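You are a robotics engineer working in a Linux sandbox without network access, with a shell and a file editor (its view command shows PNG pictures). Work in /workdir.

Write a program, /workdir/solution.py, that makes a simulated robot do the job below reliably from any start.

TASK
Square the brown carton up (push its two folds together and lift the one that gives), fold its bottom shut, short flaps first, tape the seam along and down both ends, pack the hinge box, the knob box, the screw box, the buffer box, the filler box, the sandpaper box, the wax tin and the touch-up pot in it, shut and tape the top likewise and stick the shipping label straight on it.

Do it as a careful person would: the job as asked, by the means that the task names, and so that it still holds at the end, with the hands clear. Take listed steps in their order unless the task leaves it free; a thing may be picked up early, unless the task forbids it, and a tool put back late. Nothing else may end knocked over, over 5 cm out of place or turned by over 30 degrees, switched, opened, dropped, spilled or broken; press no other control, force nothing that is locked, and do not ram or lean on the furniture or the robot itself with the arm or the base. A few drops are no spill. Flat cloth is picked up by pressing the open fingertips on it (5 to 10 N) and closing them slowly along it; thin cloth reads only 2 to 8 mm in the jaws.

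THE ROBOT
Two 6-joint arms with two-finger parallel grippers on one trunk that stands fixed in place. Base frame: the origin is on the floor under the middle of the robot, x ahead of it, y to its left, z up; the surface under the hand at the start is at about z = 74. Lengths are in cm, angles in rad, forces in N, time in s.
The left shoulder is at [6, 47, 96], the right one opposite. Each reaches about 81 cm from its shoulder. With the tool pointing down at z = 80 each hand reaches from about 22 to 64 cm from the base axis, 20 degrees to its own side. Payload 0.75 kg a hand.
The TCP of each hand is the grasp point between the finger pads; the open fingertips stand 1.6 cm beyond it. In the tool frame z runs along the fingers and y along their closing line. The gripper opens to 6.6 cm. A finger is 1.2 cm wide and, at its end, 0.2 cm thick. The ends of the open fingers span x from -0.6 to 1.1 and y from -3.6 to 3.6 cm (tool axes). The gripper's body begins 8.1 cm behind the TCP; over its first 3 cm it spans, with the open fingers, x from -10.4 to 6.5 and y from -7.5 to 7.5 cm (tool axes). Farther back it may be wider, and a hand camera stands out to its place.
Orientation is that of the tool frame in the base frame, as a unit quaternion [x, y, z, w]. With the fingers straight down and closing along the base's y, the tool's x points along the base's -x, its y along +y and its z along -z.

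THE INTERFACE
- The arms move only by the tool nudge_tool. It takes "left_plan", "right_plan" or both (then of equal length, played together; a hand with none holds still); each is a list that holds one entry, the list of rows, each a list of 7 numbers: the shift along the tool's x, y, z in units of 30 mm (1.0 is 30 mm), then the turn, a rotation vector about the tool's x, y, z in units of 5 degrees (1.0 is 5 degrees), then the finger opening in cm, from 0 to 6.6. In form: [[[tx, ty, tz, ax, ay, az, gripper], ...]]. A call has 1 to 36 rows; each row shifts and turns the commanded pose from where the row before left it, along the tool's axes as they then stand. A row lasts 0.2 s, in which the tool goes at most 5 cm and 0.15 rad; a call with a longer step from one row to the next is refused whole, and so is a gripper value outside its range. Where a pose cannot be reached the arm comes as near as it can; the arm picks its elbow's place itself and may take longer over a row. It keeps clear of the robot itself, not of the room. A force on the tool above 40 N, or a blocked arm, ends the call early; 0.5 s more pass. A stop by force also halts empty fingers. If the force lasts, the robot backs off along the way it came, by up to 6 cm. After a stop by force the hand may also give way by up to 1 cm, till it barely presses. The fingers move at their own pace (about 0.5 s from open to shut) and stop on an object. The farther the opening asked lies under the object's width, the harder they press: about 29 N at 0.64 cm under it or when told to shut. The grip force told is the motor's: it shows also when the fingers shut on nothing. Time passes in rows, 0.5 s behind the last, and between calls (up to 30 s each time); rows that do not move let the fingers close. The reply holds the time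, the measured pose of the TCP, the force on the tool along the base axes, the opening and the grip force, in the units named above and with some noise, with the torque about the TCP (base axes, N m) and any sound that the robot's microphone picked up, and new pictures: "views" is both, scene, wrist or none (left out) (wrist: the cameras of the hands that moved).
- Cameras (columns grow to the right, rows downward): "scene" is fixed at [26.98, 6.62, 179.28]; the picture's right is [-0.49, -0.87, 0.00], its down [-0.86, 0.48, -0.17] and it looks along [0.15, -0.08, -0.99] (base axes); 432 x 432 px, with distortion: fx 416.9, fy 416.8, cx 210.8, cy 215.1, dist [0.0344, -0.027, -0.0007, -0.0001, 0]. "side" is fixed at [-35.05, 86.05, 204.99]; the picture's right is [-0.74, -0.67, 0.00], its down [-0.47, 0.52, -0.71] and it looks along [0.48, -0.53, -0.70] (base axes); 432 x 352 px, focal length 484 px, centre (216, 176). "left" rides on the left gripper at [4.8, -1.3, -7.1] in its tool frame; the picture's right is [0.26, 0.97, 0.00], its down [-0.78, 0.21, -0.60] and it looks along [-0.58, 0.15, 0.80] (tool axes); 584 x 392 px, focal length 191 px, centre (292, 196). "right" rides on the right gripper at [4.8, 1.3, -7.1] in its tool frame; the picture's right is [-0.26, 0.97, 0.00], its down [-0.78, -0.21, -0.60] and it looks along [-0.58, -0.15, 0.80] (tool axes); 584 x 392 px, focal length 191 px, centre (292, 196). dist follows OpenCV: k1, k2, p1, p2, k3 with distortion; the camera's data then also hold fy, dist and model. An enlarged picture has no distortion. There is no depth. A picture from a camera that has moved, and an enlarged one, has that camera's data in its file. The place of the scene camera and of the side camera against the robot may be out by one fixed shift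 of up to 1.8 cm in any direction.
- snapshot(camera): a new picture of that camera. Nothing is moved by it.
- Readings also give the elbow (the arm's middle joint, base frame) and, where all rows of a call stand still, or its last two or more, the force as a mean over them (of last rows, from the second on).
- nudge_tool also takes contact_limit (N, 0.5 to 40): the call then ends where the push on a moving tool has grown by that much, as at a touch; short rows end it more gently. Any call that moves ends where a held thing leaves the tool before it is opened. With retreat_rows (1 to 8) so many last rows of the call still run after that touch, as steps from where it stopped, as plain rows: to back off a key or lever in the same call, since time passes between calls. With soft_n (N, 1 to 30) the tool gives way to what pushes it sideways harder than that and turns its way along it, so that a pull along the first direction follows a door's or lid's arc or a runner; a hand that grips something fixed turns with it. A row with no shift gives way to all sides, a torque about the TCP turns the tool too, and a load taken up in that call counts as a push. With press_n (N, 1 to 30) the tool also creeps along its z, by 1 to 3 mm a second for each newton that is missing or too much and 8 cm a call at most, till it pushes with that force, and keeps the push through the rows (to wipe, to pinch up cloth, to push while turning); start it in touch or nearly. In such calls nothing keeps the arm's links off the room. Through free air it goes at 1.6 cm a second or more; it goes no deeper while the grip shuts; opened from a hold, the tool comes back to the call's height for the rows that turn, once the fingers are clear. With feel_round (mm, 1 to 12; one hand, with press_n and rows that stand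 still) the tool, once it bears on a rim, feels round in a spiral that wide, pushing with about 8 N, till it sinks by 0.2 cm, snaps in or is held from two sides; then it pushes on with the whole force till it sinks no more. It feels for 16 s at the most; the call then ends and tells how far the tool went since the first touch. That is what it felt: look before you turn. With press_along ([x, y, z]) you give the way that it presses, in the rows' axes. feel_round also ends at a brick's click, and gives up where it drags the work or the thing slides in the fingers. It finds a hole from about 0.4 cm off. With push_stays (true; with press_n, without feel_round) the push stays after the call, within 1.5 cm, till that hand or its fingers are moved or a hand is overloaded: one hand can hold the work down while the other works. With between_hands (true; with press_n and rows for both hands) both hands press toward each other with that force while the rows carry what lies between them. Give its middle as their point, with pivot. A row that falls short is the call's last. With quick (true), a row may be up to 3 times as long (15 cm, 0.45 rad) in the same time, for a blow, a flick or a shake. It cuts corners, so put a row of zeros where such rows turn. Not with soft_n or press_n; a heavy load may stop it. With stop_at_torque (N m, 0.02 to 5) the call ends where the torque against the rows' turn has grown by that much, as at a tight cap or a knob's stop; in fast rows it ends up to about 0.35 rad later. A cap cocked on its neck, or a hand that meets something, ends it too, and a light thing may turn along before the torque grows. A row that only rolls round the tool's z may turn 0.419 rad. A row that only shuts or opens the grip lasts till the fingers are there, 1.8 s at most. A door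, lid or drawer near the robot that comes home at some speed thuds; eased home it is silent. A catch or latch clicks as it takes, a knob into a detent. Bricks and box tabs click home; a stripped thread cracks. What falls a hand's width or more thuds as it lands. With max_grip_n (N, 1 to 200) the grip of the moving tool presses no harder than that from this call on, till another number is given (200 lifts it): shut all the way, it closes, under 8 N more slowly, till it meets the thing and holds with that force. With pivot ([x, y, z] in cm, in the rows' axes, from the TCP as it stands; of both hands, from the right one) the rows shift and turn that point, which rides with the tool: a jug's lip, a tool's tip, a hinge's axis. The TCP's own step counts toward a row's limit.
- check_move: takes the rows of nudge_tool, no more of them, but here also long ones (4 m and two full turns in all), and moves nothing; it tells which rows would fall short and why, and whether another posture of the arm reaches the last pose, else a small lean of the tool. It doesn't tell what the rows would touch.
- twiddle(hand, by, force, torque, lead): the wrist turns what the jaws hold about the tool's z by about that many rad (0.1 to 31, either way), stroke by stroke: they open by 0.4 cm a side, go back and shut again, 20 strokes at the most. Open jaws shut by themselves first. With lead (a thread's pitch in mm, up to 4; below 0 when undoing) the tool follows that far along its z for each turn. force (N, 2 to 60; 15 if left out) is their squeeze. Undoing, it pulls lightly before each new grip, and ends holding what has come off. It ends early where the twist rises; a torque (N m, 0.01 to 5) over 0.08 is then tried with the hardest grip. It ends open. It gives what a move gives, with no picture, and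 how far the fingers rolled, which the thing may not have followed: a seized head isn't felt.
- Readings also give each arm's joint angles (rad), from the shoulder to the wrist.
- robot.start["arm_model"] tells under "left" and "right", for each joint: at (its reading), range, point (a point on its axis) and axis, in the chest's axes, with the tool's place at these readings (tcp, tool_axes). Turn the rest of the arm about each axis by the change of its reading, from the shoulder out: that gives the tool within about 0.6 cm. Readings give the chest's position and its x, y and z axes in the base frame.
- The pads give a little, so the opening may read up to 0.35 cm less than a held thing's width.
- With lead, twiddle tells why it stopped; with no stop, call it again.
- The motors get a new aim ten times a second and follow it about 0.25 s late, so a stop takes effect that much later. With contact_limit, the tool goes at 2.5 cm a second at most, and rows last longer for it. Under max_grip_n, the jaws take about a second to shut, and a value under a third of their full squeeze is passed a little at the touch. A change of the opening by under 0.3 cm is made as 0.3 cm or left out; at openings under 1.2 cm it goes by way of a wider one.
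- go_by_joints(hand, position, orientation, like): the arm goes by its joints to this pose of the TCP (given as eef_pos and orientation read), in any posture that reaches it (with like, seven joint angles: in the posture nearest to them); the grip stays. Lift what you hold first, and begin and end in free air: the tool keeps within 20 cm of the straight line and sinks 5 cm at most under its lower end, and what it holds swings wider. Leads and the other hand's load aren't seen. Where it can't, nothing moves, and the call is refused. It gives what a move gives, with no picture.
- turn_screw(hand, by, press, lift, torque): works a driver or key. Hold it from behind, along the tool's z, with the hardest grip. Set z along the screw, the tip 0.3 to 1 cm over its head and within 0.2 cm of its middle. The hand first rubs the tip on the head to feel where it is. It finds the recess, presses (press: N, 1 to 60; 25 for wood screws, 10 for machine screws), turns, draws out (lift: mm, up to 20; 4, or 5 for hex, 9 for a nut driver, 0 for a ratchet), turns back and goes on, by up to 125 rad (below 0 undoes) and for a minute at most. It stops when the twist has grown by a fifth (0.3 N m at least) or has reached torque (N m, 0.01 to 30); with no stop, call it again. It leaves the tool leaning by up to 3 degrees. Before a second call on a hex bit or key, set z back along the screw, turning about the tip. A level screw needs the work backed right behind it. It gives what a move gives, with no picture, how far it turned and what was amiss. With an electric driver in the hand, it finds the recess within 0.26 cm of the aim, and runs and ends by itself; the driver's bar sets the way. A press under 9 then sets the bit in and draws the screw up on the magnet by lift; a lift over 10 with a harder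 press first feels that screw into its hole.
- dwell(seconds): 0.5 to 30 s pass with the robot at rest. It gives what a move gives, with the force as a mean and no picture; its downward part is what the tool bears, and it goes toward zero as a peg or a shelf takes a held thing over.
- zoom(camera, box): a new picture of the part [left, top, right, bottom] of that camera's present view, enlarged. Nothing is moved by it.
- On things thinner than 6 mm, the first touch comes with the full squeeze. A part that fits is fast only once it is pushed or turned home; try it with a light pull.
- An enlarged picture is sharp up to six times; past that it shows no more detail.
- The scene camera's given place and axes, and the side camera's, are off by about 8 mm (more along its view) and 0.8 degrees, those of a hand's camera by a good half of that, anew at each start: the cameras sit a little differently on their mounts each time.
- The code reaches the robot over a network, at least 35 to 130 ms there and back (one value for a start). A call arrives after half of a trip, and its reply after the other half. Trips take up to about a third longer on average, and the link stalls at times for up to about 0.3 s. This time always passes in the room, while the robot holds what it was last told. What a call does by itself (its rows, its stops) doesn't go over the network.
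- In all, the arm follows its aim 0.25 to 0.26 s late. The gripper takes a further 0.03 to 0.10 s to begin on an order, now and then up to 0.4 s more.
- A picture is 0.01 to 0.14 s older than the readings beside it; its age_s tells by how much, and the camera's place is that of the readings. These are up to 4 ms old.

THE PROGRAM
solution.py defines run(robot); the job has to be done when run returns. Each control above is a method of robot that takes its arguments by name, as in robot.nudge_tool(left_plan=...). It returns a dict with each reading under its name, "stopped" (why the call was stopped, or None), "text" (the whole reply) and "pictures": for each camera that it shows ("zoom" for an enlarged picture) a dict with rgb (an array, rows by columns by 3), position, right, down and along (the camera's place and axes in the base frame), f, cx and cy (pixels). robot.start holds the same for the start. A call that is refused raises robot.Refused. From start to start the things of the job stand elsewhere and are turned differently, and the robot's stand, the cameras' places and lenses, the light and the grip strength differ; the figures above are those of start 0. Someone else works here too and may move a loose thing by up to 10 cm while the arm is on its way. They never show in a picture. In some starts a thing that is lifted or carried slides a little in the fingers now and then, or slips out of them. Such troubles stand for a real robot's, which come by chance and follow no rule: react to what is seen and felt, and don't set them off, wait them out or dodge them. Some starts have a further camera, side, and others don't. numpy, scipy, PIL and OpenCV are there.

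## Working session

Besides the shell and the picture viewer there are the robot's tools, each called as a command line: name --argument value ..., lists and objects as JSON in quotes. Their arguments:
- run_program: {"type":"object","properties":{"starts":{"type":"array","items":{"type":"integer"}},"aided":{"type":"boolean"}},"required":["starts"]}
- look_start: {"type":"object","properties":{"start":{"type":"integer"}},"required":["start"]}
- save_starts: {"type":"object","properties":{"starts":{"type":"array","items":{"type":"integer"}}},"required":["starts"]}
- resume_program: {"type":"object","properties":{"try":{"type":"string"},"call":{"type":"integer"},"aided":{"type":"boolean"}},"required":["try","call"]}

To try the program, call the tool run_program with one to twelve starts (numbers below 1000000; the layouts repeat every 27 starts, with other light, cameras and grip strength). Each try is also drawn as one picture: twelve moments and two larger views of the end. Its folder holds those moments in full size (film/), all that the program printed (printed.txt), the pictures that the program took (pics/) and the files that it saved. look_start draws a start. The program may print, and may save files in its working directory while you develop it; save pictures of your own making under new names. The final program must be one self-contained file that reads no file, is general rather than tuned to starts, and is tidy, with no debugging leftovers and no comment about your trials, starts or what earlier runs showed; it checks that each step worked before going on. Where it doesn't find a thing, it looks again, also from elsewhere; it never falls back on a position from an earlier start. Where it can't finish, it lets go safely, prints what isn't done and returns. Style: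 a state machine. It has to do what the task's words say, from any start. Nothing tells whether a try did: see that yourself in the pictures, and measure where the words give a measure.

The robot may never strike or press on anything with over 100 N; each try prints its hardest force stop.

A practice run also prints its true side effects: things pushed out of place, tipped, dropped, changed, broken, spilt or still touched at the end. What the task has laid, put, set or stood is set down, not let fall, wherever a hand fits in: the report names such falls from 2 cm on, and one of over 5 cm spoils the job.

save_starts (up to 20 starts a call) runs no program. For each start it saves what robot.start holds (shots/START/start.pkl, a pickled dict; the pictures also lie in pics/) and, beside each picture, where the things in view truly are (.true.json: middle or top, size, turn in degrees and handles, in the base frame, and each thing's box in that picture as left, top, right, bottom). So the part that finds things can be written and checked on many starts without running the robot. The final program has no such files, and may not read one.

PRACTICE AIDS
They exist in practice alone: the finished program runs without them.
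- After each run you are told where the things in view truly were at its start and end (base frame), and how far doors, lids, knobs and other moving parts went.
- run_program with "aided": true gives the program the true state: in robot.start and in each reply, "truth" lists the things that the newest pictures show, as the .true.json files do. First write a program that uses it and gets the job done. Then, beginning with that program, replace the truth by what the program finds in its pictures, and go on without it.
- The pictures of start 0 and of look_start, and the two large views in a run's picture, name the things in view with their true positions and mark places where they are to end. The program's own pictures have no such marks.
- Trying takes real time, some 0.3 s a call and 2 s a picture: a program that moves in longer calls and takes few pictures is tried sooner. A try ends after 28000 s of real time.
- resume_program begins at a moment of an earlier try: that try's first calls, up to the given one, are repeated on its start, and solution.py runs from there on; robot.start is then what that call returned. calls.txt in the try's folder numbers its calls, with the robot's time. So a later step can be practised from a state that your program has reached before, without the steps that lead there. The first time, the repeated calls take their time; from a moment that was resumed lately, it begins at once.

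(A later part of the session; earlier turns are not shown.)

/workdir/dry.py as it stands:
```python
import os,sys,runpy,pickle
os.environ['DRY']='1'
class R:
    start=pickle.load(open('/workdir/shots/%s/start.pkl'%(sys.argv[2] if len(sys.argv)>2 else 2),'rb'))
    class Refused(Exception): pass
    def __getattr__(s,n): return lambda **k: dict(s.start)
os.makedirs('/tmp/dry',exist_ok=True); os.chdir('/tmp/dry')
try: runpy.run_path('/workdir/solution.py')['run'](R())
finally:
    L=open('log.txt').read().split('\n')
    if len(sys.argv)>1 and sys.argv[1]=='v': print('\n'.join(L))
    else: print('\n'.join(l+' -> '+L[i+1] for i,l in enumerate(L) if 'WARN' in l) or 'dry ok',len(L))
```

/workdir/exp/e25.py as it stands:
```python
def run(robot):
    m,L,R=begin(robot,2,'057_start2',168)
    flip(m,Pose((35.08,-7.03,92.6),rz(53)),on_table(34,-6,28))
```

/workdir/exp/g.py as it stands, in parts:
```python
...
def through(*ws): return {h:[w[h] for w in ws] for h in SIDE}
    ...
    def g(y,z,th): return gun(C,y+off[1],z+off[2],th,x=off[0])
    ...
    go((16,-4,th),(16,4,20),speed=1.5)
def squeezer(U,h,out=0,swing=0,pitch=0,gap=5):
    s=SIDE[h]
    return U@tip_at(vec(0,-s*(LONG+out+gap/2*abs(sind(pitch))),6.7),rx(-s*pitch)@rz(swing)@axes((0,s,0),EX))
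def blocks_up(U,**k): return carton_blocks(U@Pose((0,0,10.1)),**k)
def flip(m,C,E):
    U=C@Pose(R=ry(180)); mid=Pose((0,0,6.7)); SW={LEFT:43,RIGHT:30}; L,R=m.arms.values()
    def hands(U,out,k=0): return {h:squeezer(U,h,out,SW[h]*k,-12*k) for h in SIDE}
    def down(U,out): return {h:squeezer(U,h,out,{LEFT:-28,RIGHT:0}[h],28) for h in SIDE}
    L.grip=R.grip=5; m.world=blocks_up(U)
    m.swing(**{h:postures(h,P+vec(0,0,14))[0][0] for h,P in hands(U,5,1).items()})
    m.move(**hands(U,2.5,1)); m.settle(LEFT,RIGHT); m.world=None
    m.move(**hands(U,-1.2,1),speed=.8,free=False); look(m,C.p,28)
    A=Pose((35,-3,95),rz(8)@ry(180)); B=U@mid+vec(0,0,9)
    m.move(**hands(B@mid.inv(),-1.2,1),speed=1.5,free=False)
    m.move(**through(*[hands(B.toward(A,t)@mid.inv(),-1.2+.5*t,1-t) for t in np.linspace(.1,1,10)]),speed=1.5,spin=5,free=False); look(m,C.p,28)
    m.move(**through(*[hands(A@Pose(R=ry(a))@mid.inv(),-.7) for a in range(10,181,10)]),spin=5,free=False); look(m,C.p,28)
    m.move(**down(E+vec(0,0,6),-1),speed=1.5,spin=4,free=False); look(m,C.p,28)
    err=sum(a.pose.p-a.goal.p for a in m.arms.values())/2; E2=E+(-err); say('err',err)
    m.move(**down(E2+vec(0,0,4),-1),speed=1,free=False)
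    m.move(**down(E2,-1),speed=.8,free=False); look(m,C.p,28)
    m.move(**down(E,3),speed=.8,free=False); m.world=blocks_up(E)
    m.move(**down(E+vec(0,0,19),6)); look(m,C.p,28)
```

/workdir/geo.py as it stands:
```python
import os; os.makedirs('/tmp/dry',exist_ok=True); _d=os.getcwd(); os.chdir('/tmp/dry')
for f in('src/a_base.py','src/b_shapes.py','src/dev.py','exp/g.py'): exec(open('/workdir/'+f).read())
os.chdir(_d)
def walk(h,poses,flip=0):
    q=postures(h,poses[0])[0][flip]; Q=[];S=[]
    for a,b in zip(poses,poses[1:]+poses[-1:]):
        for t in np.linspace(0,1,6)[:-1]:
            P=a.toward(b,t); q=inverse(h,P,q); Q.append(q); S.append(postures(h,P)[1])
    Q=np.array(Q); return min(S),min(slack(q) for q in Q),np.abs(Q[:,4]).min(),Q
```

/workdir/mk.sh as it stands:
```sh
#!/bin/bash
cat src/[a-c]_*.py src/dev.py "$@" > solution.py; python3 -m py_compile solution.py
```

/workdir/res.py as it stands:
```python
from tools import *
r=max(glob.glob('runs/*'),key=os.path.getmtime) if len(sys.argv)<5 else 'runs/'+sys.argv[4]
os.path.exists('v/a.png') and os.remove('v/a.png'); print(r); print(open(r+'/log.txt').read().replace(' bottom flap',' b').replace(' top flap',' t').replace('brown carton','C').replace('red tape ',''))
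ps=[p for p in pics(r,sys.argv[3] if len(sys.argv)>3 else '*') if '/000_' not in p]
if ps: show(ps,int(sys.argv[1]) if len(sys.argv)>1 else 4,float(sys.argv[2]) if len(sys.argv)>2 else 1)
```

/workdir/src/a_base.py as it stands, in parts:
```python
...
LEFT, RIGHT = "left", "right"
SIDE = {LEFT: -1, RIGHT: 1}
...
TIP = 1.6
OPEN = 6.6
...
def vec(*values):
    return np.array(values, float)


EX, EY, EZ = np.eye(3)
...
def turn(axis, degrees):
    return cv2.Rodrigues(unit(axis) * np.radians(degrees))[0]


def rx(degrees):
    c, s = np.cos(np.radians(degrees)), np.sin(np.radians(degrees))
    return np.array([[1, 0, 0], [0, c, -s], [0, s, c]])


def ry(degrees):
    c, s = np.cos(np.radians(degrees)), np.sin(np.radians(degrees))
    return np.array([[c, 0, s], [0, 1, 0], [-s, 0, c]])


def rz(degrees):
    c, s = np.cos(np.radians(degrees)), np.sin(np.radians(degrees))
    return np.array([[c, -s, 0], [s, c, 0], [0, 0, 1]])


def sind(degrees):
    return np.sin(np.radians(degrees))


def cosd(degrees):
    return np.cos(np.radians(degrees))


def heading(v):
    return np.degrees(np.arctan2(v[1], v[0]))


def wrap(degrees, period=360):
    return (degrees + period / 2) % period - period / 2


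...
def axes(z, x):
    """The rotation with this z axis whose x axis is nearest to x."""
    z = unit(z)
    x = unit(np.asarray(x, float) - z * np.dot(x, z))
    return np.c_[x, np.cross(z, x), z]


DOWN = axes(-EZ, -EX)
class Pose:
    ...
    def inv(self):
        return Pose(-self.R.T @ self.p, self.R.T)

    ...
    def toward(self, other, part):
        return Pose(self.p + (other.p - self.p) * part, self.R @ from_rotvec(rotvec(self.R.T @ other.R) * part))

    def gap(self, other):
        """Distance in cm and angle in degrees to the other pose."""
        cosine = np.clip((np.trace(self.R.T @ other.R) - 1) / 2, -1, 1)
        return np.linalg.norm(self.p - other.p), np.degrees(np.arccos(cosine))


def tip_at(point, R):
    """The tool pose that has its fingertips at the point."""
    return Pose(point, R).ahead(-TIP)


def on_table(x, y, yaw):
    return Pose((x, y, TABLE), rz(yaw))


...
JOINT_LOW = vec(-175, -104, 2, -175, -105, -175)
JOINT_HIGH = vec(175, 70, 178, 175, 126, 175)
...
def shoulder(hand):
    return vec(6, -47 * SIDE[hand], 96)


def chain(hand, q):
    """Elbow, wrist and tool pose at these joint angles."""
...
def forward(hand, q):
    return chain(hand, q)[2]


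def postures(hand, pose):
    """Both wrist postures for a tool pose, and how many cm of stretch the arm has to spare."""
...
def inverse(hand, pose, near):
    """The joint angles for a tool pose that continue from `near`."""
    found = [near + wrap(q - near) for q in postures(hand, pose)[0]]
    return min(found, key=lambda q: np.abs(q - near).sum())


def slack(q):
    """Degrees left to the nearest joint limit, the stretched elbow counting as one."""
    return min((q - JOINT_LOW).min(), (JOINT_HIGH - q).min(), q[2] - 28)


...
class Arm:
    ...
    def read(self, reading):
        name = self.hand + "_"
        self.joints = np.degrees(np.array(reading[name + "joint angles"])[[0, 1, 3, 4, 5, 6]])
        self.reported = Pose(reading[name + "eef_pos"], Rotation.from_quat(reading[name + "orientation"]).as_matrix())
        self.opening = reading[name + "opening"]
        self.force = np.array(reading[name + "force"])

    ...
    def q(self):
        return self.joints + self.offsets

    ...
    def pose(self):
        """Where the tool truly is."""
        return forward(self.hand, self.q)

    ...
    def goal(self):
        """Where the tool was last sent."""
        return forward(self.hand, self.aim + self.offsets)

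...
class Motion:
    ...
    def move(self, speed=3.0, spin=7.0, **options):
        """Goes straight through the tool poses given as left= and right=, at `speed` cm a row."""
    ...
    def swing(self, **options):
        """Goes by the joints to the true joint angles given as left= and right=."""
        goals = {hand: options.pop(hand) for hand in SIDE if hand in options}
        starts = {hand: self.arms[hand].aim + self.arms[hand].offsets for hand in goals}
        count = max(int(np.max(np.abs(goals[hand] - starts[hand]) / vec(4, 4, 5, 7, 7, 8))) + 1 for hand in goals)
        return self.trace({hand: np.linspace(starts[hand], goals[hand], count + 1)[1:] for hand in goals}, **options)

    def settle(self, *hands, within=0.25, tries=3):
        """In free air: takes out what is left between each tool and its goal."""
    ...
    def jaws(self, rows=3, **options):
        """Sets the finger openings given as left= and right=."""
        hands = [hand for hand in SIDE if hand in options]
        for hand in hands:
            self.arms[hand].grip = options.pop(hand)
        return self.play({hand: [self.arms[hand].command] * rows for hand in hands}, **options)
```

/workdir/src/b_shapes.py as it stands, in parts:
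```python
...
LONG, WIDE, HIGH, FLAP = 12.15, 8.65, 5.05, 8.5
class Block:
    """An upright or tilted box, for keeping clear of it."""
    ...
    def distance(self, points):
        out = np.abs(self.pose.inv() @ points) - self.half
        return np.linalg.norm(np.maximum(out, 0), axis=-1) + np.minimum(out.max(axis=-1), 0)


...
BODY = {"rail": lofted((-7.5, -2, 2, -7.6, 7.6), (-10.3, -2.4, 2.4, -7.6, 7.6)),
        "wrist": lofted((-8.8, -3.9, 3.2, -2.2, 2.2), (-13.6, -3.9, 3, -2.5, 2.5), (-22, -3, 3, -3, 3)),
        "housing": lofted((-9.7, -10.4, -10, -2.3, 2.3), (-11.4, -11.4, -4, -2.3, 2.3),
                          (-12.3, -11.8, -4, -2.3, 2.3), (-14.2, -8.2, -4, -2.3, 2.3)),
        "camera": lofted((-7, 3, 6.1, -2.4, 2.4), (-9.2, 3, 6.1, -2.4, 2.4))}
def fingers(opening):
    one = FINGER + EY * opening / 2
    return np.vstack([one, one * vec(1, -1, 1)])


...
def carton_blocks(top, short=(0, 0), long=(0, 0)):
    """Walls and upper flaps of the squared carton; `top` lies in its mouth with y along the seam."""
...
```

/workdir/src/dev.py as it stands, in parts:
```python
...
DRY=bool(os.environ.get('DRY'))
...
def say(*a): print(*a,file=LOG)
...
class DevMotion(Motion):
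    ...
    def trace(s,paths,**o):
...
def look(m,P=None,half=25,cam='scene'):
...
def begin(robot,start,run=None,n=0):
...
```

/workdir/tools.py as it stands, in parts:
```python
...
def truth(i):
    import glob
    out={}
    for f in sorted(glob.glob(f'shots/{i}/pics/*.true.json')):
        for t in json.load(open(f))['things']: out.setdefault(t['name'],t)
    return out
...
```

```bash
cd /workdir; python res.py 4 .7
```

```text
runs/059_start2
170 342.4  l tip [21.2 3.6 99.8] err [0.2 -0. -0.1] F [4 -5 -4] g 5.00 r tip [49. -17.7 100. ] err [-0.1 -0. 0.1] F [-9 0 1] g 4.99
171 344.2  l tip [23.2 2.1 85.9] err [0.2 0. -0. ] F [-2 3 4] g 5.00 r tip [47.1 -16. 86.2] err [-0.1 0.1 0.3] F [2 0 2] g 4.99
172 345.2  r tip [47.1 -16. 85.8] err [-0.1 0.2 -0.1] F [2 0 1] g 4.99
173 346.3  l tip [23. 2.1 85.9] err [0. -0. 0.] F [-3 3 5] g 5.00 r tip [47.2 -15.9 85.8] err [-0. 0.2 -0.1] F [2 1 1] g 4.99
174 347.9  l tip [23.8 -0.4 85.5] err [-2. -0.3 -0.4] F [-18 17 5] g 4.97 r tip [46.2 -15.3 86.5] err [1.9 -1.4 0.6] F [22 -8 -4] g 4.90
    left b 101 | left t 0 | left wall 88 | right b 105 | right wall 88 C [29.8, -14.6, 87.8] yaw -33.0 tilt 90
176 349.9  l tip [24. -0.3 94.2] err [-1.8 -0.2 -0.7] F [-13 10 -6] g 4.88 r tip [46.1 -15.8 94.9] err [1.8 -1.9 -0. ] F [15 -10 -3] g 4.88
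177 352.6  l tip [34.1 9.1 95. ] err [0.6 0.7 -0. ] F [-8 21 4] g 5.06 r tip [38.1 -15.9 94.7] err [1.4 -1.5 -0.3] F [9 -20 -7] g 5.04
    left b 101 | left wall 88 | right b 105 | right t -0 | right wall 88 C [27.2, -3.9, 96.1] yaw -83.0 tilt 89
179 360.7  l tip [34.6 9.3 94.7] err [1.2 0.9 -0.3] F [-6 23 2] g 5.02 r tip [37.8 -15.7 95.2] err [1.2 -1.3 0.2] F [5 -22 -2] g 4.99
    left b 98 | left wall 88 | right b 101 | right t -0 | right wall 88 C [44.7, -1.6, 95.0] yaw -83.0 tilt 90
181 363.3  l tip [27.7 5.5 85.7] err [-0.4 0.6 -1. ] F [-13 21 2] g 4.73 r tip [41.5 -19.1 86.5] err [1.6 -2.2 -0.1] F [2 -20 2] g 4.75
    left b 97 | left t 0 | left wall 88 | right b 101 | right t -0 | right wall 88 C [42.1, -2.7, 89.1] yaw -64.0 tilt 121
err [ 0.59 -0.78 -0.55]
183 364.6  l tip [26.9 6.2 84.4] err [-0.7 0.5 -0.8] F [-6 15 2] g 4.73 r tip [41.1 -18.2 85.4] err [1.8 -2.1 0.2] F [10 -18 3] g 4.75
184 366.2  l tip [26.8 6.3 80.4] err [-0.8 0.6 -0.8] F [-13 25 6] g 4.75 r tip [41. -18.1 81.3] err [1.7 -2. 0. ] F [7 -20 4] g 4.73
    left b 97 | left t 0 | left wall 88 | right b 101 | right t -0 | right wall 88 C [40.5, -2.4, 79.6] yaw -64.0 tilt 90
186 368.4  l tip [26.6 8.3 80.9] err [0.3 -0.1 0.2] F [4 -4 -6] g 5.00 r tip [41.4 -20.4 80.8] err [-0.3 0. 0.1] F [-6 -1 3] g 4.99
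187 370.5  l tip [25. 11.1 99.7] err [0.1 0.1 -0. ] F [-1 0 -4] g 5.00 r tip [43. -23.2 99.6] err [-0.1 -0.1 -0.1] F [0 0 -4] g 4.99
    back t 0 | front t 1 | left t 0 | left wall 88 | right t -0 | right wall 88 C [40.5, -2.4, 79.2] yaw -66.0 tilt 90
```

View /workdir/v/a.png

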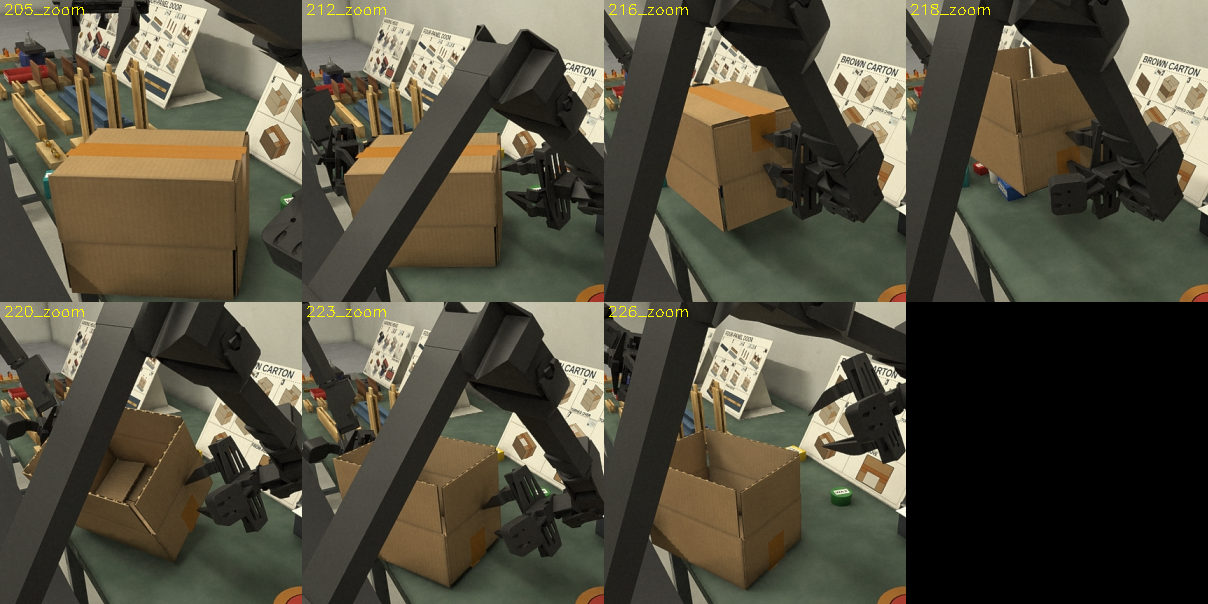

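```bash
cd /workdir; python - <<'E'
s=open('exp/g.py').read()
i=s.index('def squeezer'); s=s[:i]+'''def squeezer(U,h,out=0,swing=0,pitch=0,gap=5):
    s=SIDE[h]; lean=rx(-s*pitch)@rz(swing); R=axes((0,s,0),EX if h==LEFT else -EZ)
    tip=max((R[:,1]*gap/2,-R[:,1]*gap/2),key=lambda t:s*(lean@t)[1])
    return U@tip_at(vec(0,-s*(LONG+out),5.7 if h==LEFT else 6.7)+tip-lean@tip,lean@R)
def blocks_up(U,**k): return carton_blocks(U@Pose((0,0,10.1)),**k)
def flip(m,C,E):
    U=C@Pose(R=ry(180)); mid=Pose((0,0,6.7)); SW={LEFT:43,RIGHT:28}; L,R=m.arms.values()
    def hands(U,out,k=0): return {h:squeezer(U,h,out,SW[h]*k) for h in SIDE}
    def down(U,out): return {h:squeezer(U,h,out,{LEFT:-28,RIGHT:0}[h],33) for h in SIDE}
    L.grip=R.grip=5; m.world=blocks_up(U)
    m.swing(**{h:postures(h,P+vec(0,0,14))[0][0] for h,P in hands(U,5,1).items()})
    m.move(**hands(U,2.5,1)); m.settle(LEFT,RIGHT); m.world=None
    m.move(**hands(U,-1.1,1),speed=.8,free=False); look(m,C.p,28)
    A=Pose((35,-3,95),rz(8)@ry(180)); B=U@mid+vec(0,0,9)
    m.move(**hands(B@mid.inv(),-1.1,1),speed=1.5,free=False); look(m,C.p,28)
    m.move(**through(*[hands(B.toward(A,t)@mid.inv(),-1.1+.4*t,1-t) for t in np.linspace(.1,1,10)]),speed=1.5,spin=5,free=False); look(m,C.p,28)
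    m.move(**through(*[hands(A@Pose(R=ry(a))@mid.inv(),-.7) for a in range(10,181,10)]),spin=5,free=False); look(m,C.p,28)
    m.move(**down(E+vec(0,0,6),-1),speed=1.5,spin=4,free=False); look(m,C.p,28)
    err=sum(a.pose.p-a.goal.p for a in m.arms.values())/2; E2=E+(-err); say('err',err)
    m.move(**down(E2,-1),speed=.8,free=False); look(m,C.p,28)
    m.move(**down(E,3),speed=.8,free=False); m.world=blocks_up(E)
    m.move(**down(E+vec(0,0,19),7)); look(m,C.p,28)
'''
open('exp/g.py','w').write(s)
E
./mk.sh exp/g.py exp/e25.py; python dry.py v
```

```text
169 l tip [ 21.4   3.3 100.9] q [ 63   4 141 159  57 -78] r tip [ 49.5 -18.3  99.9] q [ 10  47  67  84 104  65]
  WARN right housing/table 0.1 at 4/5
170 l tip [23.4  1.8 86.9] q [ 60  37 134 160  81 -87] r tip [ 47.5 -16.8  85.9] q [ 12  61  70  81 100  48]
  WARN right housing/table 0.1 at 1/5
171 l tip [26.3 -0.4 86.9] q [ 58  38 127 157  76 -84] r tip [ 44.7 -14.6  85.9] q [15 57 78 83 97 44]
172 l tip [26.3 -0.4 95.9] q [ 58  20 130 155  63 -78] r tip [ 44.7 -14.6  94.9] q [15 45 82 84 98 53]
173 l tip [33.4  8.3 96. ] q [ 35  19 132 130  71 -68] r tip [ 36.6 -14.3  95. ] q [ 19  27 120  99  84  33]
  WARN right slack -38 at 35/36 q=[ 19.  27. 120.  99.  84. 213.]
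174 l tip [33.4  8.3 94. ] q [ 35  23 132 131  73 109] r tip [ 36.6 -14.3  95. ] q [ 19  27 120  99  84 213]
  WARN right slack -57 at 9/10 q=[ 20.  33.  97.  59.  75. 232.]
175 l tip [28.1  5.  86.1] q [ 44  22 125 107  45 143] r tip [ 39.2 -15.8  86.7] q [ 20  33  97  59  75 232]
err [0. 0. 0.]
  WARN right slack -56 at 0/8 q=[ 20.  34.  97.  60.  74. 231.]
176 l tip [28.1  5.  80.1] q [ 44  33 124 116  48 131] r tip [ 39.2 -15.8  80.7] q [ 20  41  97  61  71 225]
  WARN right slack -50 at 0/5 q=[ 19.  41.  96.  61.  72. 225.]
177 l tip [26.2  8.6 80.1] q [ 42  30 133 118  52 125] r tip [ 41.1 -19.4  80.7] q [ 15  42  95  58  75 224]
  WARN left slack 0 at 6/7 q=[ 39. -10. 135.  81.  47. 175.]; right slack -70 at 6/7 q=[ 10.  24.  84.  53.  94. 245.]
178 l tip [24.4 12.1 99.1] q [ 39 -10 135  81  47 175] r tip [ 43.  -22.9  99.7] q [ 10  24  84  53  94 245]
```

```bash
cd /workdir; sed -i 's/EX if h==LEFT else -EZ)/EX if h==LEFT else EZ)/; s/m.move(\*\*down(E+vec(0,0,19),7))/m.move(**down(E+vec(0,0,14),7))/' exp/g.py; ./mk.sh exp/g.py exp/e25.py; python dry.py v
```

```text
169 l tip [ 21.4   3.3 100.9] q [ 63   4 141 159  57 -78] r tip [ 49.5 -18.3  99.9] q [  10   47   67   84  104 -115]
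170 l tip [23.4  1.8 86.9] q [ 60  37 134 160  81 -87] r tip [ 47.5 -16.8  85.9] q [  12   61   70   81  100 -132]
171 l tip [26.3 -0.4 86.9] q [ 58  38 127 157  76 -84] r tip [ 44.7 -14.6  85.9] q [  15   57   78   83   97 -136]
172 l tip [26.3 -0.4 95.9] q [ 58  20 130 155  63 -78] r tip [ 44.7 -14.6  94.9] q [  15   45   82   84   98 -127]
173 l tip [33.4  8.3 96. ] q [ 35  19 132 130  71 -68] r tip [ 36.6 -14.3  95. ] q [  19   27  120   99   84 -147]
174 l tip [33.4  8.3 94. ] q [ 35  23 132 131  73 109] r tip [ 36.6 -14.3  95. ] q [ 19  27 120  99  84  33]
175 l tip [28.1  5.  86.1] q [ 44  22 125 107  45 143] r tip [ 39.2 -15.8  86.7] q [20 33 97 59 75 52]
err [0. 0. 0.]
176 l tip [28.1  5.  80.1] q [ 44  33 124 116  48 131] r tip [ 39.2 -15.8  80.7] q [20 41 97 61 71 45]
177 l tip [26.2  8.6 80.1] q [ 42  30 133 118  52 125] r tip [ 41.1 -19.4  80.7] q [15 42 95 58 75 44]
178 l tip [24.4 12.1 94.1] q [ 39  -2 139  92  46 159] r tip [ 43.  -22.9  94.7] q [10 28 88 53 89 59]
```

```bash
cd /workdir; cat > exp/p.py <<'E'
ITEMS={'hinge box':(7,4.8,3.6),'knob box':(5,4.8,4),'screw box':(5.8,4,2.8),'buffer box':(5.5,3.8,2.2),'filler box':(7,3.4,2.2),'sandpaper box':(7,4.8,2.5),'wax tin':(5,5,2.6),'touch-up pot':(4.4,4.4,4)}
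def hull(opening): return np.vstack([fingers(opening),*BODY.values()])
def clearance(P,opening,blocks,pts=None):
    pts=P@(hull(opening) if pts is None else pts)
    return min([B.distance(pts).min() for B in blocks])
def ease(h,P):
    (q,_),spare=postures(h,P)
    return min(slack(q),q[4]-12,165-q[2],q[2]-36 if spare>0 else spare*10-36)
def grip_of(name,turn_,pitch):
    """tool in the item's frame (origin: middle of its underside); pitch>0 leans the body to the camera side"""
    H=ITEMS[name][2]; z=max(.6,H-2.3)
    R=rz(turn_)@ry(-pitch)@DOWN
    return Pose((0,0,z+TIP*cosd(pitch)+.3*abs(sind(pitch))),R)+R[:,0]*-.25
def slot_pose(U,slot,pitch,facing,lean,name,miss=0):
    """item frame with x along the camera-away direction"""
    X,Y,Z=slot; L,W,H=ITEMS[name]
    R=ry(-np.sign(X)*lean)@rz(-90*facing)@ry(-miss)
    return U@Pose((X,Y,Z+W/2*sind(lean)+L/2*abs(sind(miss))),R)
def plan(name,I,U,slot,world,hands=SIDE,verbose=False):
    best=None; walls=blocks_up(U); W=ITEMS[name][1]; pts=hull(min(OPEN,W+1.2))
    turns=range(0,360,15) if 'box' not in name else range(0,360,90 if 'knob' in name else 180)
    for h in hands:
        for pitch in range(-40,46,5):
            picks=[]
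            for t in turns:
                P=I@grip_of(name,t,pitch); e=min(ease(h,P),ease(h,P+vec(0,0,6))+3)
                if e>0: picks.append((min(e/8,1)+min(clearance(P,min(OPEN,W+2),world),1.5),t))
            if not picks: continue
            ps,t=max(picks)
            for facing in(1,-1):
                for miss in(0,-8,8):
                    for lean in(15,19,23):
                        P=slot_pose(U,slot,pitch,facing,lean,name,miss)@grip_of(name,0,pitch)
                        e=min(ease(h,P),ease(h,P+vec(0,0,10))+3)
                        if e<=0: continue
                        c=clearance(P,0,walls,pts)
                        s=ps+min(e/8,1)+2*min(c,.8)-abs(miss)/25-abs(pitch)/80-lean/100
                        if not best or s>best[0]: best=(s,h,t,pitch,facing,lean,miss,round(c,1),round(ps,1),round(e))
    return best
SLOTS=[('filler box',(3.5,-7.6,.6)),('buffer box',(-3.5,-8,.6)),('sandpaper box',(3.5,7.6,.6)),('wax tin',(-3.5,8.3,.6)),
       ('hinge box',(3.5,0,.6)),('knob box',(-3.5,-2.6,.6)),('touch-up pot',(-3.5,2.6,.6)),('screw box',(3,0,4.2))]
E
cat > /tmp/p.py <<'E'
exec(open('/workdir/geo.py').read()); exec(open('/workdir/exp/p.py').read())
from tools import truth
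import sys,time
for s in map(int,sys.argv[1:]):
    T=truth(s); U=on_table(33,-4,28)
    I={n:on_table(*T[n]['centre'][:2],T[n]['yaw']) for n in ITEMS}
    W={n:Block(n,I[n]+vec(0,0,ITEMS[n][2]/2),np.array(ITEMS[n])/2) for n in ITEMS}
    for n,slot in SLOTS:
        W.pop(n); t0=time.time()
        print(s,n,I[n].p[:2],T[n]['yaw'],T[n]['size'],plan(n,I[n],U,slot,list(W.values())+blocks_up(U)),'%.1fs'%(time.time()-t0))
E
PYTHONPATH=/workdir python /tmp/p.py 2
```

```text
Traceback (most recent call last):
  File "/tmp/p.py", line 1, in <module>
    exec(open('/workdir/geo.py').read()); exec(open('/workdir/exp/p.py').read())
    ~~~~^^^^^^^^^^^^^^^^^^^^^^^^^^^^^^^^
  File "<string>", line 2, in <module>
  File "<string>", line 4, in <module>
ModuleNotFoundError: No module named 'cv2'
```

```bash
cd /workdir; echo $PYTHONPATH; sed -i '1i import sys; sys.path.insert(0,"/workdir")' /tmp/p.py; python /tmp/p.py 2
```

```text
2 filler box [52.3 16.1] -78.0 [7.0, 3.4, 2.2] (np.float64(3.7038674658354807), 'left', 0, 40, 1, 23, 0, np.float64(0.5), 2.5, 12) 0.2s
2 buffer box [35.7 29.5] -169.0 [5.5, 3.8, 2.2] (np.float64(3.1172179632714045), 'left', 0, 40, 1, 23, 0, np.float64(0.5), np.float64(1.9), 13) 0.2s
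2 sandpaper box [47.8 30.5] -45.0 [7.0, 4.8, 2.5] (np.float64(4.244634463853197), 'left', 180, -15, 1, 19, 0, np.float64(0.6), 2.5, 14) 0.3s
2 wax tin [61.5 -5.5] -15.0 [5.0, 5.0, 2.6] (np.float64(3.599097227980183), 'right', 240, -40, 1, 23, 0, np.float64(0.5), np.float64(2.4), 17) 0.2s
2 hinge box [37.1 13.9] -92.0 [7.0, 4.8, 3.6] (np.float64(2.766412011995152), 'left', 180, -30, -1, 15, 0, np.float64(-0.1), 2.5, 12) 0.3s
2 knob box [27.5 25.7] 158.0 [5.0, 4.8, 4.0] (np.float64(3.7853429104173366), 'left', 270, 30, 1, 19, 0, np.float64(0.4), 2.5, 18) 0.2s
2 touch-up pot [36.5 22.1] -11.0 [4.4, 4.4, 4.0] (np.float64(4.258418814620614), 'left', 345, 0, 1, 15, 0, np.float64(0.5), 2.5, 17) 0.6s
2 screw box [65.2 21.4] -83.0 [5.8, 4.0, 2.8] None 0.0s
```

```bash
cd /workdir; python - <<'E'
s=open('exp/p.py').read()
s=s.replace("range(0,360,90 if 'knob' in name else 180)","[a+b for a in range(0,360,90 if 'knob' in name else 180) for b in(0,-12,12,-24,24)]")
s=s.replace("picks.append((min(e/8,1)+","picks.append((min(e/8,1)-('box' in name)*abs(wrap(t,90))/20+")
s+='''
def raised(h,q,H):
    _,w,P=chain(h,q); d=w-shoulder(h); z=max(d[2],H-96); r=np.hypot(*d[:2])
    return inverse(h,P+(np.r_[d[:2]*min(1,np.sqrt(56**2-z*z)/r),z]-d),q)
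def travel(m,h,P,H=120,free=True):
    a=m.arms[h]; q0=a.aim+a.offsets; q1=postures(h,P)[0][0]; way=[q0,raised(h,q0,H),raised(h,q1,H),q1]; path=[]
    for u,v in zip(way,way[1:]):
        n=int(np.max(np.abs(u-v)/vec(4,4,5,7,7,8)))+1; path+=list(np.linspace(u,v,n+1)[1:])
    m.trace({h:path},free=free)
PARK={h:Pose((30,-36*SIDE[h],108),rz(50*SIDE[h])@DOWN) for h in SIDE}
def upright(m,guess):
    if DRY: return guess
    t=m.robot.truth['brown carton']; R=rz(t['yaw']+90); R=R if R[:,0]@guess.R[:,0]>0 else R@rz(180)
    U=Pose(np.r_[(t['centre']-R[:,0]*8.6)[:2],74],R); say('   U',U.p,heading(R[:,0])); return U
def pack(m,U,T,slots=SLOTS):
    I={n:on_table(*T[n]['centre'][:2],T[n]['yaw']) for n,_ in slots}
    W={n:Block(n,I[n]+vec(0,0,ITEMS[n][2]/2),np.array(ITEMS[n])/2) for n in I}
    for n,slot in slots:
        W.pop(n); m.world=list(W.values())+blocks_up(U); w=ITEMS[n][1]
        pl=plan(n,I[n],U,slot,m.world); say(n,pl); _,h,t,pitch,facing,lean,miss=pl[:7]; a=m.arms[h]
        o=RIGHT if h==LEFT else LEFT
        if m.arms[o].goal.gap(PARK[o])[0]>3: travel(m,o,PARK[o])
        P=I[n]@grip_of(n,t,pitch); a.grip=min(OPEN,w+2.2)
        travel(m,h,P+vec(0,0,6)); m.settle(h)
        if not DRY: m.robot.snapshot(camera=h)
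        m.move(**{h:P},speed=1.5); m.settle(h,tries=1); m.jaws(**{h:0},rows=4)
        m.move(**{h:P+vec(0,0,6)},speed=1.5,free=False)
        S=slot_pose(U,slot,pitch,facing,lean,n,miss)@grip_of(n,0,pitch)
        top=S+vec(0,0,20-slot[2])+U.R@vec(0,-slot[1]*.4,0); top=forward(h,raised(h,postures(h,top)[0][0],0))
        travel(m,h,top,free=False)
        m.move(**{h:S+vec(0,0,9-slot[2])},speed=2,free=False); m.settle(h)
        m.move(**{h:S+vec(0,0,.3)},speed=1.2,free=False)
        m.jaws(**{h:min(OPEN,w+1.2)})
        m.move(**{h:[S+vec(0,0,9-slot[2]),top]},speed=2,free=False)
        if not DRY:
            m.robot.snapshot(camera=h); U=upright(m,U)
            t=m.robot.truth[n]; say('   placed',n,U.inv()@t['centre'],wrap(t['yaw']-heading(U.R[:,0])-90,180),t['tilt'])
    return U
'''
open('exp/p.py','w').write(s)
E
cat > exp/e26.py <<'E'
def run(robot):
    m,L,R=begin(robot,2,'057_start2',168)
    import json,glob
    T={t['name']:t for f in glob.glob('/workdir/shots/2/pics/*.true.json') for t in json.load(open(f))['things']}
    U=on_table(34,-6,28)
    flip(m,Pose((35.08,-7.03,92.6),rz(53)),U); U=upright(m,U)
    U=pack(m,U,T)
E
./mk.sh exp/g.py exp/p.py exp/e26.py; python dry.py; grep -E "^[a-z]+[ -]" /tmp/dry/log.txt
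```

```text
  WARN left slack -28 at 5/44 q=[ 39. -19. 121.  63.  54. 203.] -> 180 l tip [52.6 14.9 81. ] q [ 23  39  88  54  41 -93]
  WARN left rail/flap long -1 0.5 at 5/6; left rail/flap long +1 0.6 at 5/6 -> 185 l tip [ 40.9 -12.3  84.5] q [ 66  50  60 -38  34  21]
  WARN left rail/flap long -1 0.5 at 0/7; left rail/flap long +1 0.6 at 1/7; left rail/wall long -1 0.5 at 6/7 -> 186 l tip [ 40.9 -12.3  76.4] q [ 66  59  60 -47  27  32]
  WARN left rail/flap long -1 0.5 at 0/11; left rail/flap long +1 0.6 at 2/11 -> 188 l tip [39.5 -9.6 95.5] q [ 66  36  65 -31  42  12]
  WARN left rail/flap long -1 0.6 at 5/6; left rail/flap long +1 0.5 at 5/6 -> 194 l tip [ 35.6 -15.6  84.6] q [ 59  51  59  37  34 -19]
  WARN left rail/flap long -1 0.6 at 3/7; left rail/flap long +1 0.5 at 5/7; left rail/wall long +1 0.5 at 6/7 -> 195 l tip [ 35.6 -15.6  76.5] q [ 59  60  58  46  28 -30]
  WARN left rail/flap long -1 0.6 at 2/11; left rail/flap long +1 0.5 at 1/11 -> 197 l tip [ 34.1 -12.8  95.6] q [ 59  37  64  30  42 -11]
  WARN left finger/flap short +1 0.5 at 1/6 -> 203 l tip [33.3  2.4 84.4] q [ 66  56  42 -18  99   6]
  WARN left camera/flap short +1 0.6 at 4/7 -> 204 l tip [33.3  2.4 76.3] q [ 66  62  46 -17  90   9]
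  WARN left camera/flap short +1 0.6 at 3/11; left finger/flap short +1 0.0 at 8/11 -> 206 l tip [31.4  6.9 94.4] q [ 65  38  56 -18 102   5]
  WARN right rail/flap long -1 0.5 at 5/6; right rail/flap long +1 0.6 at 5/6 -> 213 r tip [26.8  0.5 84.6] q [ 49  42  78  48  72 100]
  WARN right rail/flap long -1 0.5 at 0/7; right rail/flap long +1 0.6 at 5/7; right rail/wall long +1 0.6 at 6/7; right rail/wall long -1 0.5 at 6/7 -> 214 r tip [26.8  0.5 76.5] q [49 51 77 51 66 92]
  WARN right rail/flap long -1 0.5 at 1/11; right rail/flap long +1 0.6 at 3/11 -> 216 r tip [28.4 -2.4 95.6] q [ 46  31  74  45  84 108]
  WARN left rail/flap long -1 0.5 at 2/7 -> 224 l tip [37.3 -5.8 77.5] q [ 66  48  75 -34  35  23]
  WARN left rail/flap long -1 0.5 at 0/11 -> 226 l tip [37.3 -5.8 96.6] q [ 66  34  61 -22  59   6]
  WARN left rail/flap long +1 0.4 at 1/7 -> 233 l tip [ 33.2 -10.5  77.5] q [ 59  51  70  34  34 -22]
  WARN left rail/flap long +1 0.4 at 0/11 -> 235 l tip [32.7 -9.6 96.6] q [59 35 61 22 56 -6]
  WARN left rail/flap long -1 0.4 at 3/7 -> 242 l tip [30.3 -5.5 77.2] q [60 54 57 17 66 -8]
  WARN left rail/flap long -1 0.4 at 0/11 -> 244 l tip [28.2 -2.1 96.2] q [60 34 56 15 85 -2]
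  WARN left rail/flap long -1 0.4 at 5/6 -> 250 l tip [37.1 -5.9 84.8] q [ 66  38  79 -33  35  21]
  WARN left rail/flap long -1 0.4 at 0/4 -> 251 l tip [37.1 -5.9 80.3] q [ 66  43  80 -38  30  27]
  WARN left rail/flap long -1 0.4 at 1/9 -> 253 l tip [37.1 -5.9 95.8] q [ 66  31  70 -24  49   9] 117
err [0. 0. 0.]
filler box (np.float64(3.7038674658354735), 'left', 0, 40, 1, 23, 0, np.float64(0.5), 2.5, 11)
buffer box (np.float64(3.1172179632713903), 'left', 0, 40, 1, 23, 0, np.float64(0.5), np.float64(1.9), 10)
sandpaper box (np.float64(4.14355341518701), 'left', 180, -15, 1, 19, 0, np.float64(0.6), 2.5, 7)
wax tin (np.float64(3.599097227980169), 'right', 240, -40, 1, 23, 0, np.float64(0.5), np.float64(2.4), 19)
hinge box (np.float64(3.288599304027957), 'left', 0, 35, 1, 19, -8, np.float64(0.5), np.float64(2.2), 22)
knob box (np.float64(3.7853429104173224), 'left', 270, 30, 1, 19, 0, np.float64(0.4), 2.5, 19)
touch-up pot (np.float64(4.112576973059244), 'left', 345, 5, 1, 15, 0, np.float64(0.4), 2.5, 15)
screw box (np.float64(2.4443618639274236), 'left', 12, 40, 1, 19, -8, np.float64(0.4), np.float64(1.7), 18)
```

```bash
cd /workdir; python - <<'E'
s=open('exp/p.py').read()
s=s.replace("    return inverse(h,P+(np.r_[d[:2]*min(1,np.sqrt(56**2-z*z)/r),z]-d),q)","    return np.clip(inverse(h,P+(np.r_[d[:2]*min(1,np.sqrt(56**2-z*z)/r),z]-d),q),JOINT_LOW+5,JOINT_HIGH-5)")
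s=s.replace("        top=S+vec(0,0,20-slot[2])+U.R@vec(0,-slot[1]*.4,0); top=forward(h,raised(h,postures(h,top)[0][0],0))",
"""        top=Pose(U@vec(0,slot[1]*.3,23),S.R); axis=np.cross(EZ,shoulder(h)-top.p)
        while ease(h,top)<4: top=Pose(top.p,turn(axis,4)@top.R)""")
open('exp/p.py','w').write(s)
E
./mk.sh exp/g.py exp/p.py exp/e26.py; python dry.py | grep -v "0\.[456] at [0-9/]* ->"
```

```text
  WARN left rail/flap long -1 0.6 at 0/12; left rail/flap long +1 0.2 at 5/12 -> 197 l tip [35.2 -9.3 95.9] q [ 55  31  73  35  41 -18]
  WARN right rail/flap long -1 0.5 at 2/12; right rail/flap long +1 0.2 at 5/12; right housing/flap short -1 0.3 at 8/12 -> 216 r tip [31.9 -3.1 95.9] q [ 42  35  66  44  89 108]
```

resume_program --try "057_start2" --call 168 --aided true

```text
start 2: the program crashed; ended at 369 s after 17 calls; force stops 1, the hardest at 53 N; side effects: kit carton right is still touched; kit carton left top is still touched; picture: runs/060_start2/film.png
truly, at the start (base frame, cm): brown carton middle [41.0, -3.5, 74.2], turned -90.0 degrees; hinge box middle [37.1, 13.9, 75.8], turned -92.0 degrees; brown carton inside top [36.5, -3.5, 82.8], turned -90.0 degrees; knob box middle [27.5, 25.7, 76.0], turned 158.0 degrees; screw box middle [65.2, 21.4, 75.4], turned -83.0 degrees; buffer box middle [35.7, 29.5, 75.1], turned -169.0 degrees; filler box middle [52.3, 16.1, 75.1], turned -78.0 degrees; sandpaper box middle [47.8, 30.5, 75.2], turned -45.0 degrees; wax tin middle [61.5, -5.5, 75.3], turned -15.0 degrees; touch-up pot middle [36.5, 22.1, 76.0], turned -11.0 degrees; shipping label middle [65.5, -28.0, 81.5], turned -90.0 degrees; brown carton back bottom flap middle [31.6, -20.5, 75.2], turned to 0.0 degrees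 (shut 90.0, open 0.0); brown carton front bottom flap middle [31.6, -3.5, 74.2], turned to 0.0 degrees (shut 90.0, open 0.0); end rail middle [39.0, 42.5, 84.3], turned -90.0 degrees; brown carton left bottom flap middle [32.0, 0.0, 74.9], turned to 0.0 degrees (shut 90.0, open 0.0); brown carton back wall middle [41.0, -20.5, 75.2], turned to 178.0 degrees (shut 90.0, open 0.0)
truly, at the end (base frame, cm): brown carton middle [42.8, -1.3, 79.2], turned -68.0 degrees; hinge box middle [37.1, 13.9, 75.8], turned -92.0 degrees; knob box middle [27.5, 25.7, 76.0], turned 158.0 degrees; screw box middle [65.2, 21.4, 75.4], turned -83.0 degrees; buffer box middle [35.7, 29.5, 75.1], turned -169.0 degrees; filler box middle [52.3, 16.1, 75.1], turned -78.0 degrees; sandpaper box middle [47.8, 30.5, 75.2], turned -45.0 degrees; wax tin middle [61.5, -5.5, 75.3], turned -15.0 degrees; touch-up pot middle [36.5, 22.1, 76.0], turned -11.0 degrees; shipping label middle [65.5, -28.0, 81.5], turned -90.0 degrees; brown carton left top flap middle [31.9, 2.7, 85.3], turned to 70.9 degrees (shut 90.0, open 0.0); brown carton right top flap middle [39.4, -15.8, 88.2], turned to 4.1 degrees (shut 90.0, open 0.0); brown carton right wall middle [39.5, -16.1, 79.2], turned to 88.2 degrees (shut 90.0, open 0.0); brown carton left wall middle [30.2, 6.5, 79.2], turned to 88.2 degrees (shut 90.0, open 0.0); brown carton left bottom flap middle [32.0, 2.5, 75.0], turned to 96.1 degrees (shut 90.0, open 0.0); brown carton back top flap middle [26.9, -8.3, 88.6], turned to -0.5 degrees (shut 90.0, open 0.0)
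truly, parts that move: brown carton back bottom flap turns from 90 (shut) to 0 (open) degrees: 0 at the start, 0 to 90.7 on the way, 90.7 at the end; brown carton front bottom flap turns from 90 (shut) to 0 (open) degrees: 0 at the start, 0 to 0 on the way, 0 at the end; brown carton left bottom flap turns from 90 (shut) to 0 (open) degrees: 0 at the start, 0 to 100.8 on the way, 96.1 at the end; brown carton back wall turns from 90 (shut) to 0 (open) degrees: 178 at the start, 91.8 to 178 on the way, 91.8 at the end; brown carton left wall turns from 90 (shut) to 0 (open) degrees: 88.2 at the start, 88.2 to 88.2 on the way, 88.2 at the end; brown carton right wall turns from 90 (shut) to 0 (open) degrees: 88.2 at the start, 88.2 to 88.2 on the way, 88.2 at the end; brown carton right bottom flap turns from 90 (shut) to 0 (open) degrees: 105.4 at the start, 99.4 to 105.4 on the way, 99.4 at the end; brown carton right top flap turns from 90 (shut) to 0 (open) degrees: -0 at the start, -0 to 9.5 on the way, 4.1 at the end
Traceback (most recent call last):
  File "solution.py", line 763, in run
    flip(m,Pose((35.08,-7.03,92.6),rz(53)),U); U=upright(m,U)
    ~~~~^^^^^^^^^^^^^^^^^^^^^^^^^^^^^^^^^^^^^
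  File "solution.py", line 675, in flip
    m.move(**down(E2,-1),speed=.8,free=False); look(m,C.p,28)
    ~~~~~~^^^^^^^^^^^^^^^^^^^^^^^^^^^^^^^^^^^
  File "solution.py", line 341, in move
    return self.trace({hand: path[1:] for hand, path in paths.items()}, **options)
           ~~~~~~~~~~^^^^^^^^^^^^^^^^^^^^^^^^^^^^^^^^^^^^^^^^^^^^^^^^^^^^^^^^^^^^^
  File "solution.py", line 496, in trace
    return super().trace(paths,**o)
           ~~~~~~~~~~~~~^^^^^^^^^^^
  File "solution.py", line 320, in trace
    stopped = self.play({hand: self.arms[hand].commands(
  File "solution.py", line 510, in play
    if r and 'row\'s line' not in r and getattr(s,'strict',True): raise Trouble(r)
                                                                  ^^^^^^^^^^^^^^^^
devmod.Trouble: stopped in row 8 (left hand): the force on the tool passed its limit at 53 N (the readings are from after the stop); the commanded pose is now the measured one
```

```bash
cd /workdir; python res.py 4 .55 | cut -c1-170
```

```text
runs/060_start2
170 345.1  l tip [21.5 3.2 101. ] err [0.1 -0. 0.1] F [3 -5 -4] g 5.00 r tip [49.4 -18.1 99.9] err [-0.1 0.2 0. ] F [-9 0 2] g 4.99
171 346.8  l tip [23.6 1.9 86.9] err [0.2 0.1 0. ] F [-2 3 4] g 5.00 r tip [47.3 -16.7 86. ] err [-0.2 0.1 0.1] F [-6 -1 3] g 4.99
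172 347.8  r tip [47.6 -16.5 86. ] err [0.1 0.3 0.1] F [2 0 2] g 4.99
173 348.9  r tip [47.5 -16.6 85.7] err [-0.1 0.1 -0.2] F [2 1 1] g 4.99
174 349.9  r tip [47.5 -16.7 85.7] err [-0.1 0.1 -0.2] F [3 1 0] g 4.99
175 351.6  l tip [24.8 -0.6 86.7] err [-1.4 -0.2 -0.2] F [-16 18 7] g 4.99 r tip [46.5 -16.2 86.3] err [1.7 -1.6 0.4] F [20 -9 -6] g 4.81
    left b 101 | left wall 88 | right b 105 | right t -0 | right wall 88 C [30.0, -14.5, 87.7] yaw -35.0 tilt 90
177 353.6  l tip [24.9 -0.5 95.3] err [-1.3 -0.1 -0.6] F [-9 5 -6] g 5.04 r tip [46.3 -16.4 94.9] err [1.5 -1.8 0. ] F [20 -10 -4] g 4.81
    left b 101 | left wall 88 | right b 105 | right t -0 | right wall 88 C [29.8, -14.5, 96.5] yaw -36.0 tilt 90
179 356.4  l tip [34. 9.1 95.6] err [0.6 0.8 -0.4] F [-10 21 2] g 5.04 r tip [38.3 -15.7 95.2] err [1.6 -1.4 0.2] F [9 -18 -3] g 4.99
    left b 101 | left wall 88 | right b 105 | right t -0 | right wall 88 C [27.4, -4.0, 96.7] yaw -82.0 tilt 91
181 364.4  l tip [35.1 9.4 94.3] err [1.6 1.1 0.3] F [3 17 -1] g 5.02 r tip [37.6 -15.5 95.2] err [1. -1.2 0.2] F [3 -19 -4] g 5.06
    left b 98 | left wall 88 | right b 101 | right t -0 | right wall 88 C [44.6, -1.7, 94.7] yaw -85.0 tilt 89
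183 367.2  l tip [28.9 5.1 86.7] err [0.7 0. 0.6] F [-1 7 7] g 5.08 r tip [39.4 -16.3 86.8] err [0.2 -0.5 0.1] F [-5 -6 2] g 4.97
    back t -0 | left b 96 | left t 31 | left wall 88 | right t 10 | right wall 88 C [42.5, -1.1, 79.2] yaw -69.0 tilt 90
err [ 0.43 -0.2   0.37]
185 369.4  l tip [29. 4.2 86.1] err [0. 0. 0.] F [-2 7 8] g 4.84 r tip [40.4 -17.1 82.4] err [0. 0. 0.] F [4 0 0] g 5.00 stopped in row 8 (left hand): the force on the to
```

View /workdir/v/a.png

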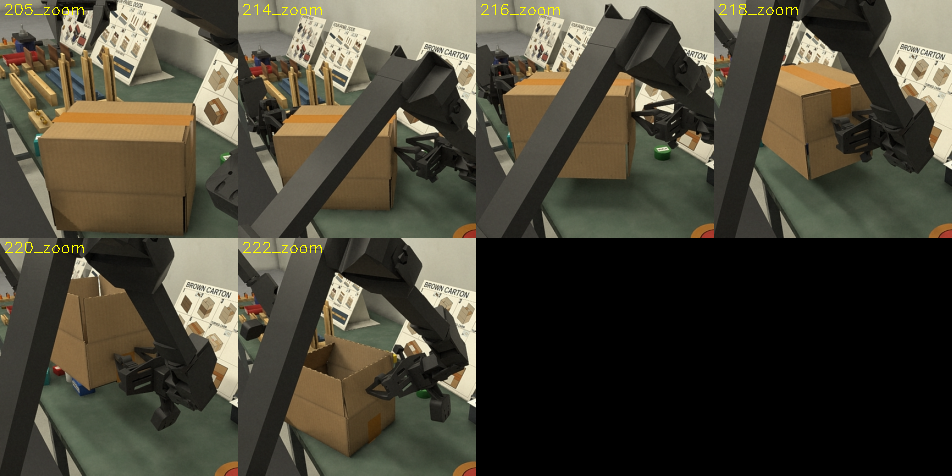

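```bash
cd /workdir; python - <<'E'
s=open('exp/g.py').read()
s=s.replace("EX if h==LEFT else EZ)","-EX if h==LEFT else -EZ)")
s=s.replace("def hands(U,out,k=0): return {h:squeezer(U,h,out,SW[h]*k) for h in SIDE}","def hands(U,out,k=0): return {h:squeezer(U,h,out,SW[h]*k,-22*k*(h==RIGHT)) for h in SIDE}")
s=s.replace("def down(U,out): return {h:squeezer(U,h,out,{LEFT:-28,RIGHT:0}[h],33) for h in SIDE}","def down(U,out,k=1): return {h:squeezer(U,h,out,{LEFT:-25,RIGHT:0}[h]*k,{LEFT:30,RIGHT:22}[h]*k) for h in SIDE}")
s=s.replace("hands(U,-1.1,1)","hands(U,-1.5,1)").replace("hands(B@mid.inv(),-1.1,1)","hands(B@mid.inv(),-1.5,1)").replace("-1.1+.4*t","-1.5+.5*t").replace("ry(a))@mid.inv(),-.7)","ry(-a))@mid.inv(),-1)")
s=s.replace("    m.move(**down(E+vec(0,0,6),-1),speed=1.5,spin=4,free=False); look(m,C.p,28)\n","""    A=Pose(A.p,A.R@ry(180))@mid.inv()
    for ts in((.1,.2,.3,.4,.5),(.6,.7,.8,.9,1)):
        m.move(**through(*[down(A.toward(E+vec(0,0,5),t),-1-.7*t,t) for t in ts]),speed=1.5,spin=4,free=False); look(m,C.p,28)
""").replace("down(E2,-1)","down(E2,-1.7)")
open('exp/g.py','w').write(s)
E
./mk.sh exp/g.py exp/p.py exp/e26.py; python dry.py v| head -14
```

```text
169 l tip [ 21.4   3.3 100.9] q [ 63   4 141 159  57 102] r tip [ 49.5 -18.2 100.3] q [11 39 67 68 96 60]
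170 l tip [23.4  1.8 86.9] q [ 60  37 134 160  81  93] r tip [ 47.5 -16.7  86.3] q [13 49 77 69 86 42]
171 l tip [26.6 -0.6 86.9] q [ 57  38 126 157  76  96] r tip [ 44.3 -14.3  86.3] q [17 45 85 71 82 39]
172 l tip [26.6 -0.6 95.9] q [ 57  21 129 154  63 102] r tip [ 44.3 -14.3  95.3] q [17 35 84 70 86 50]
173 l tip [33.4  8.  96. ] q [ 36  19 132 130  71 112] r tip [ 36.6 -14.   95. ] q [ 19  27 120  99  84  33]
174 l tip [33.4  8.  94. ] q [ 36  23 132 131  73 -71] r tip [ 36.6 -14.   95. ] q [  19   27  120   99   84 -147]
175 l tip [31.   6.4 89.4] q [ 41  22 131 127  57 -64] r tip [ 37.8 -14.8  90.4] q [  17   33  108   83   82 -141]
176 l tip [28.5  4.3 85. ] q [ 46  24 126 118  45 -47] r tip [ 38.9 -15.2  85.7] q [  18   40   96   68   81 -136]
err [0. 0. 0.]
177 l tip [28.5  4.3 80. ] q [ 46  33 125 124  49 -56] r tip [ 38.9 -15.2  80.7] q [  18   47   95   69   79 -141]
178 l tip [26.3  8.5 80. ] q [ 43  30 135 126  54 -63] r tip [ 41.1 -19.4  80.7] q [  13   48   92   64   83 -141]
179 l tip [24.4 12.  94. ] q [ 40  -3 141 101  44 -29] r tip [ 43.  -22.9  94.7] q [   8   32   89   61   95 -126]
filler box (np.float64(3.7038674658354735), 'left', 0, 40, 1, 23, 0, np.float64(0.5), 2.5, 11)
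180 r tip [ 30.  -36.  106.4] q [ 25 -18 105   0  93 -25]
```

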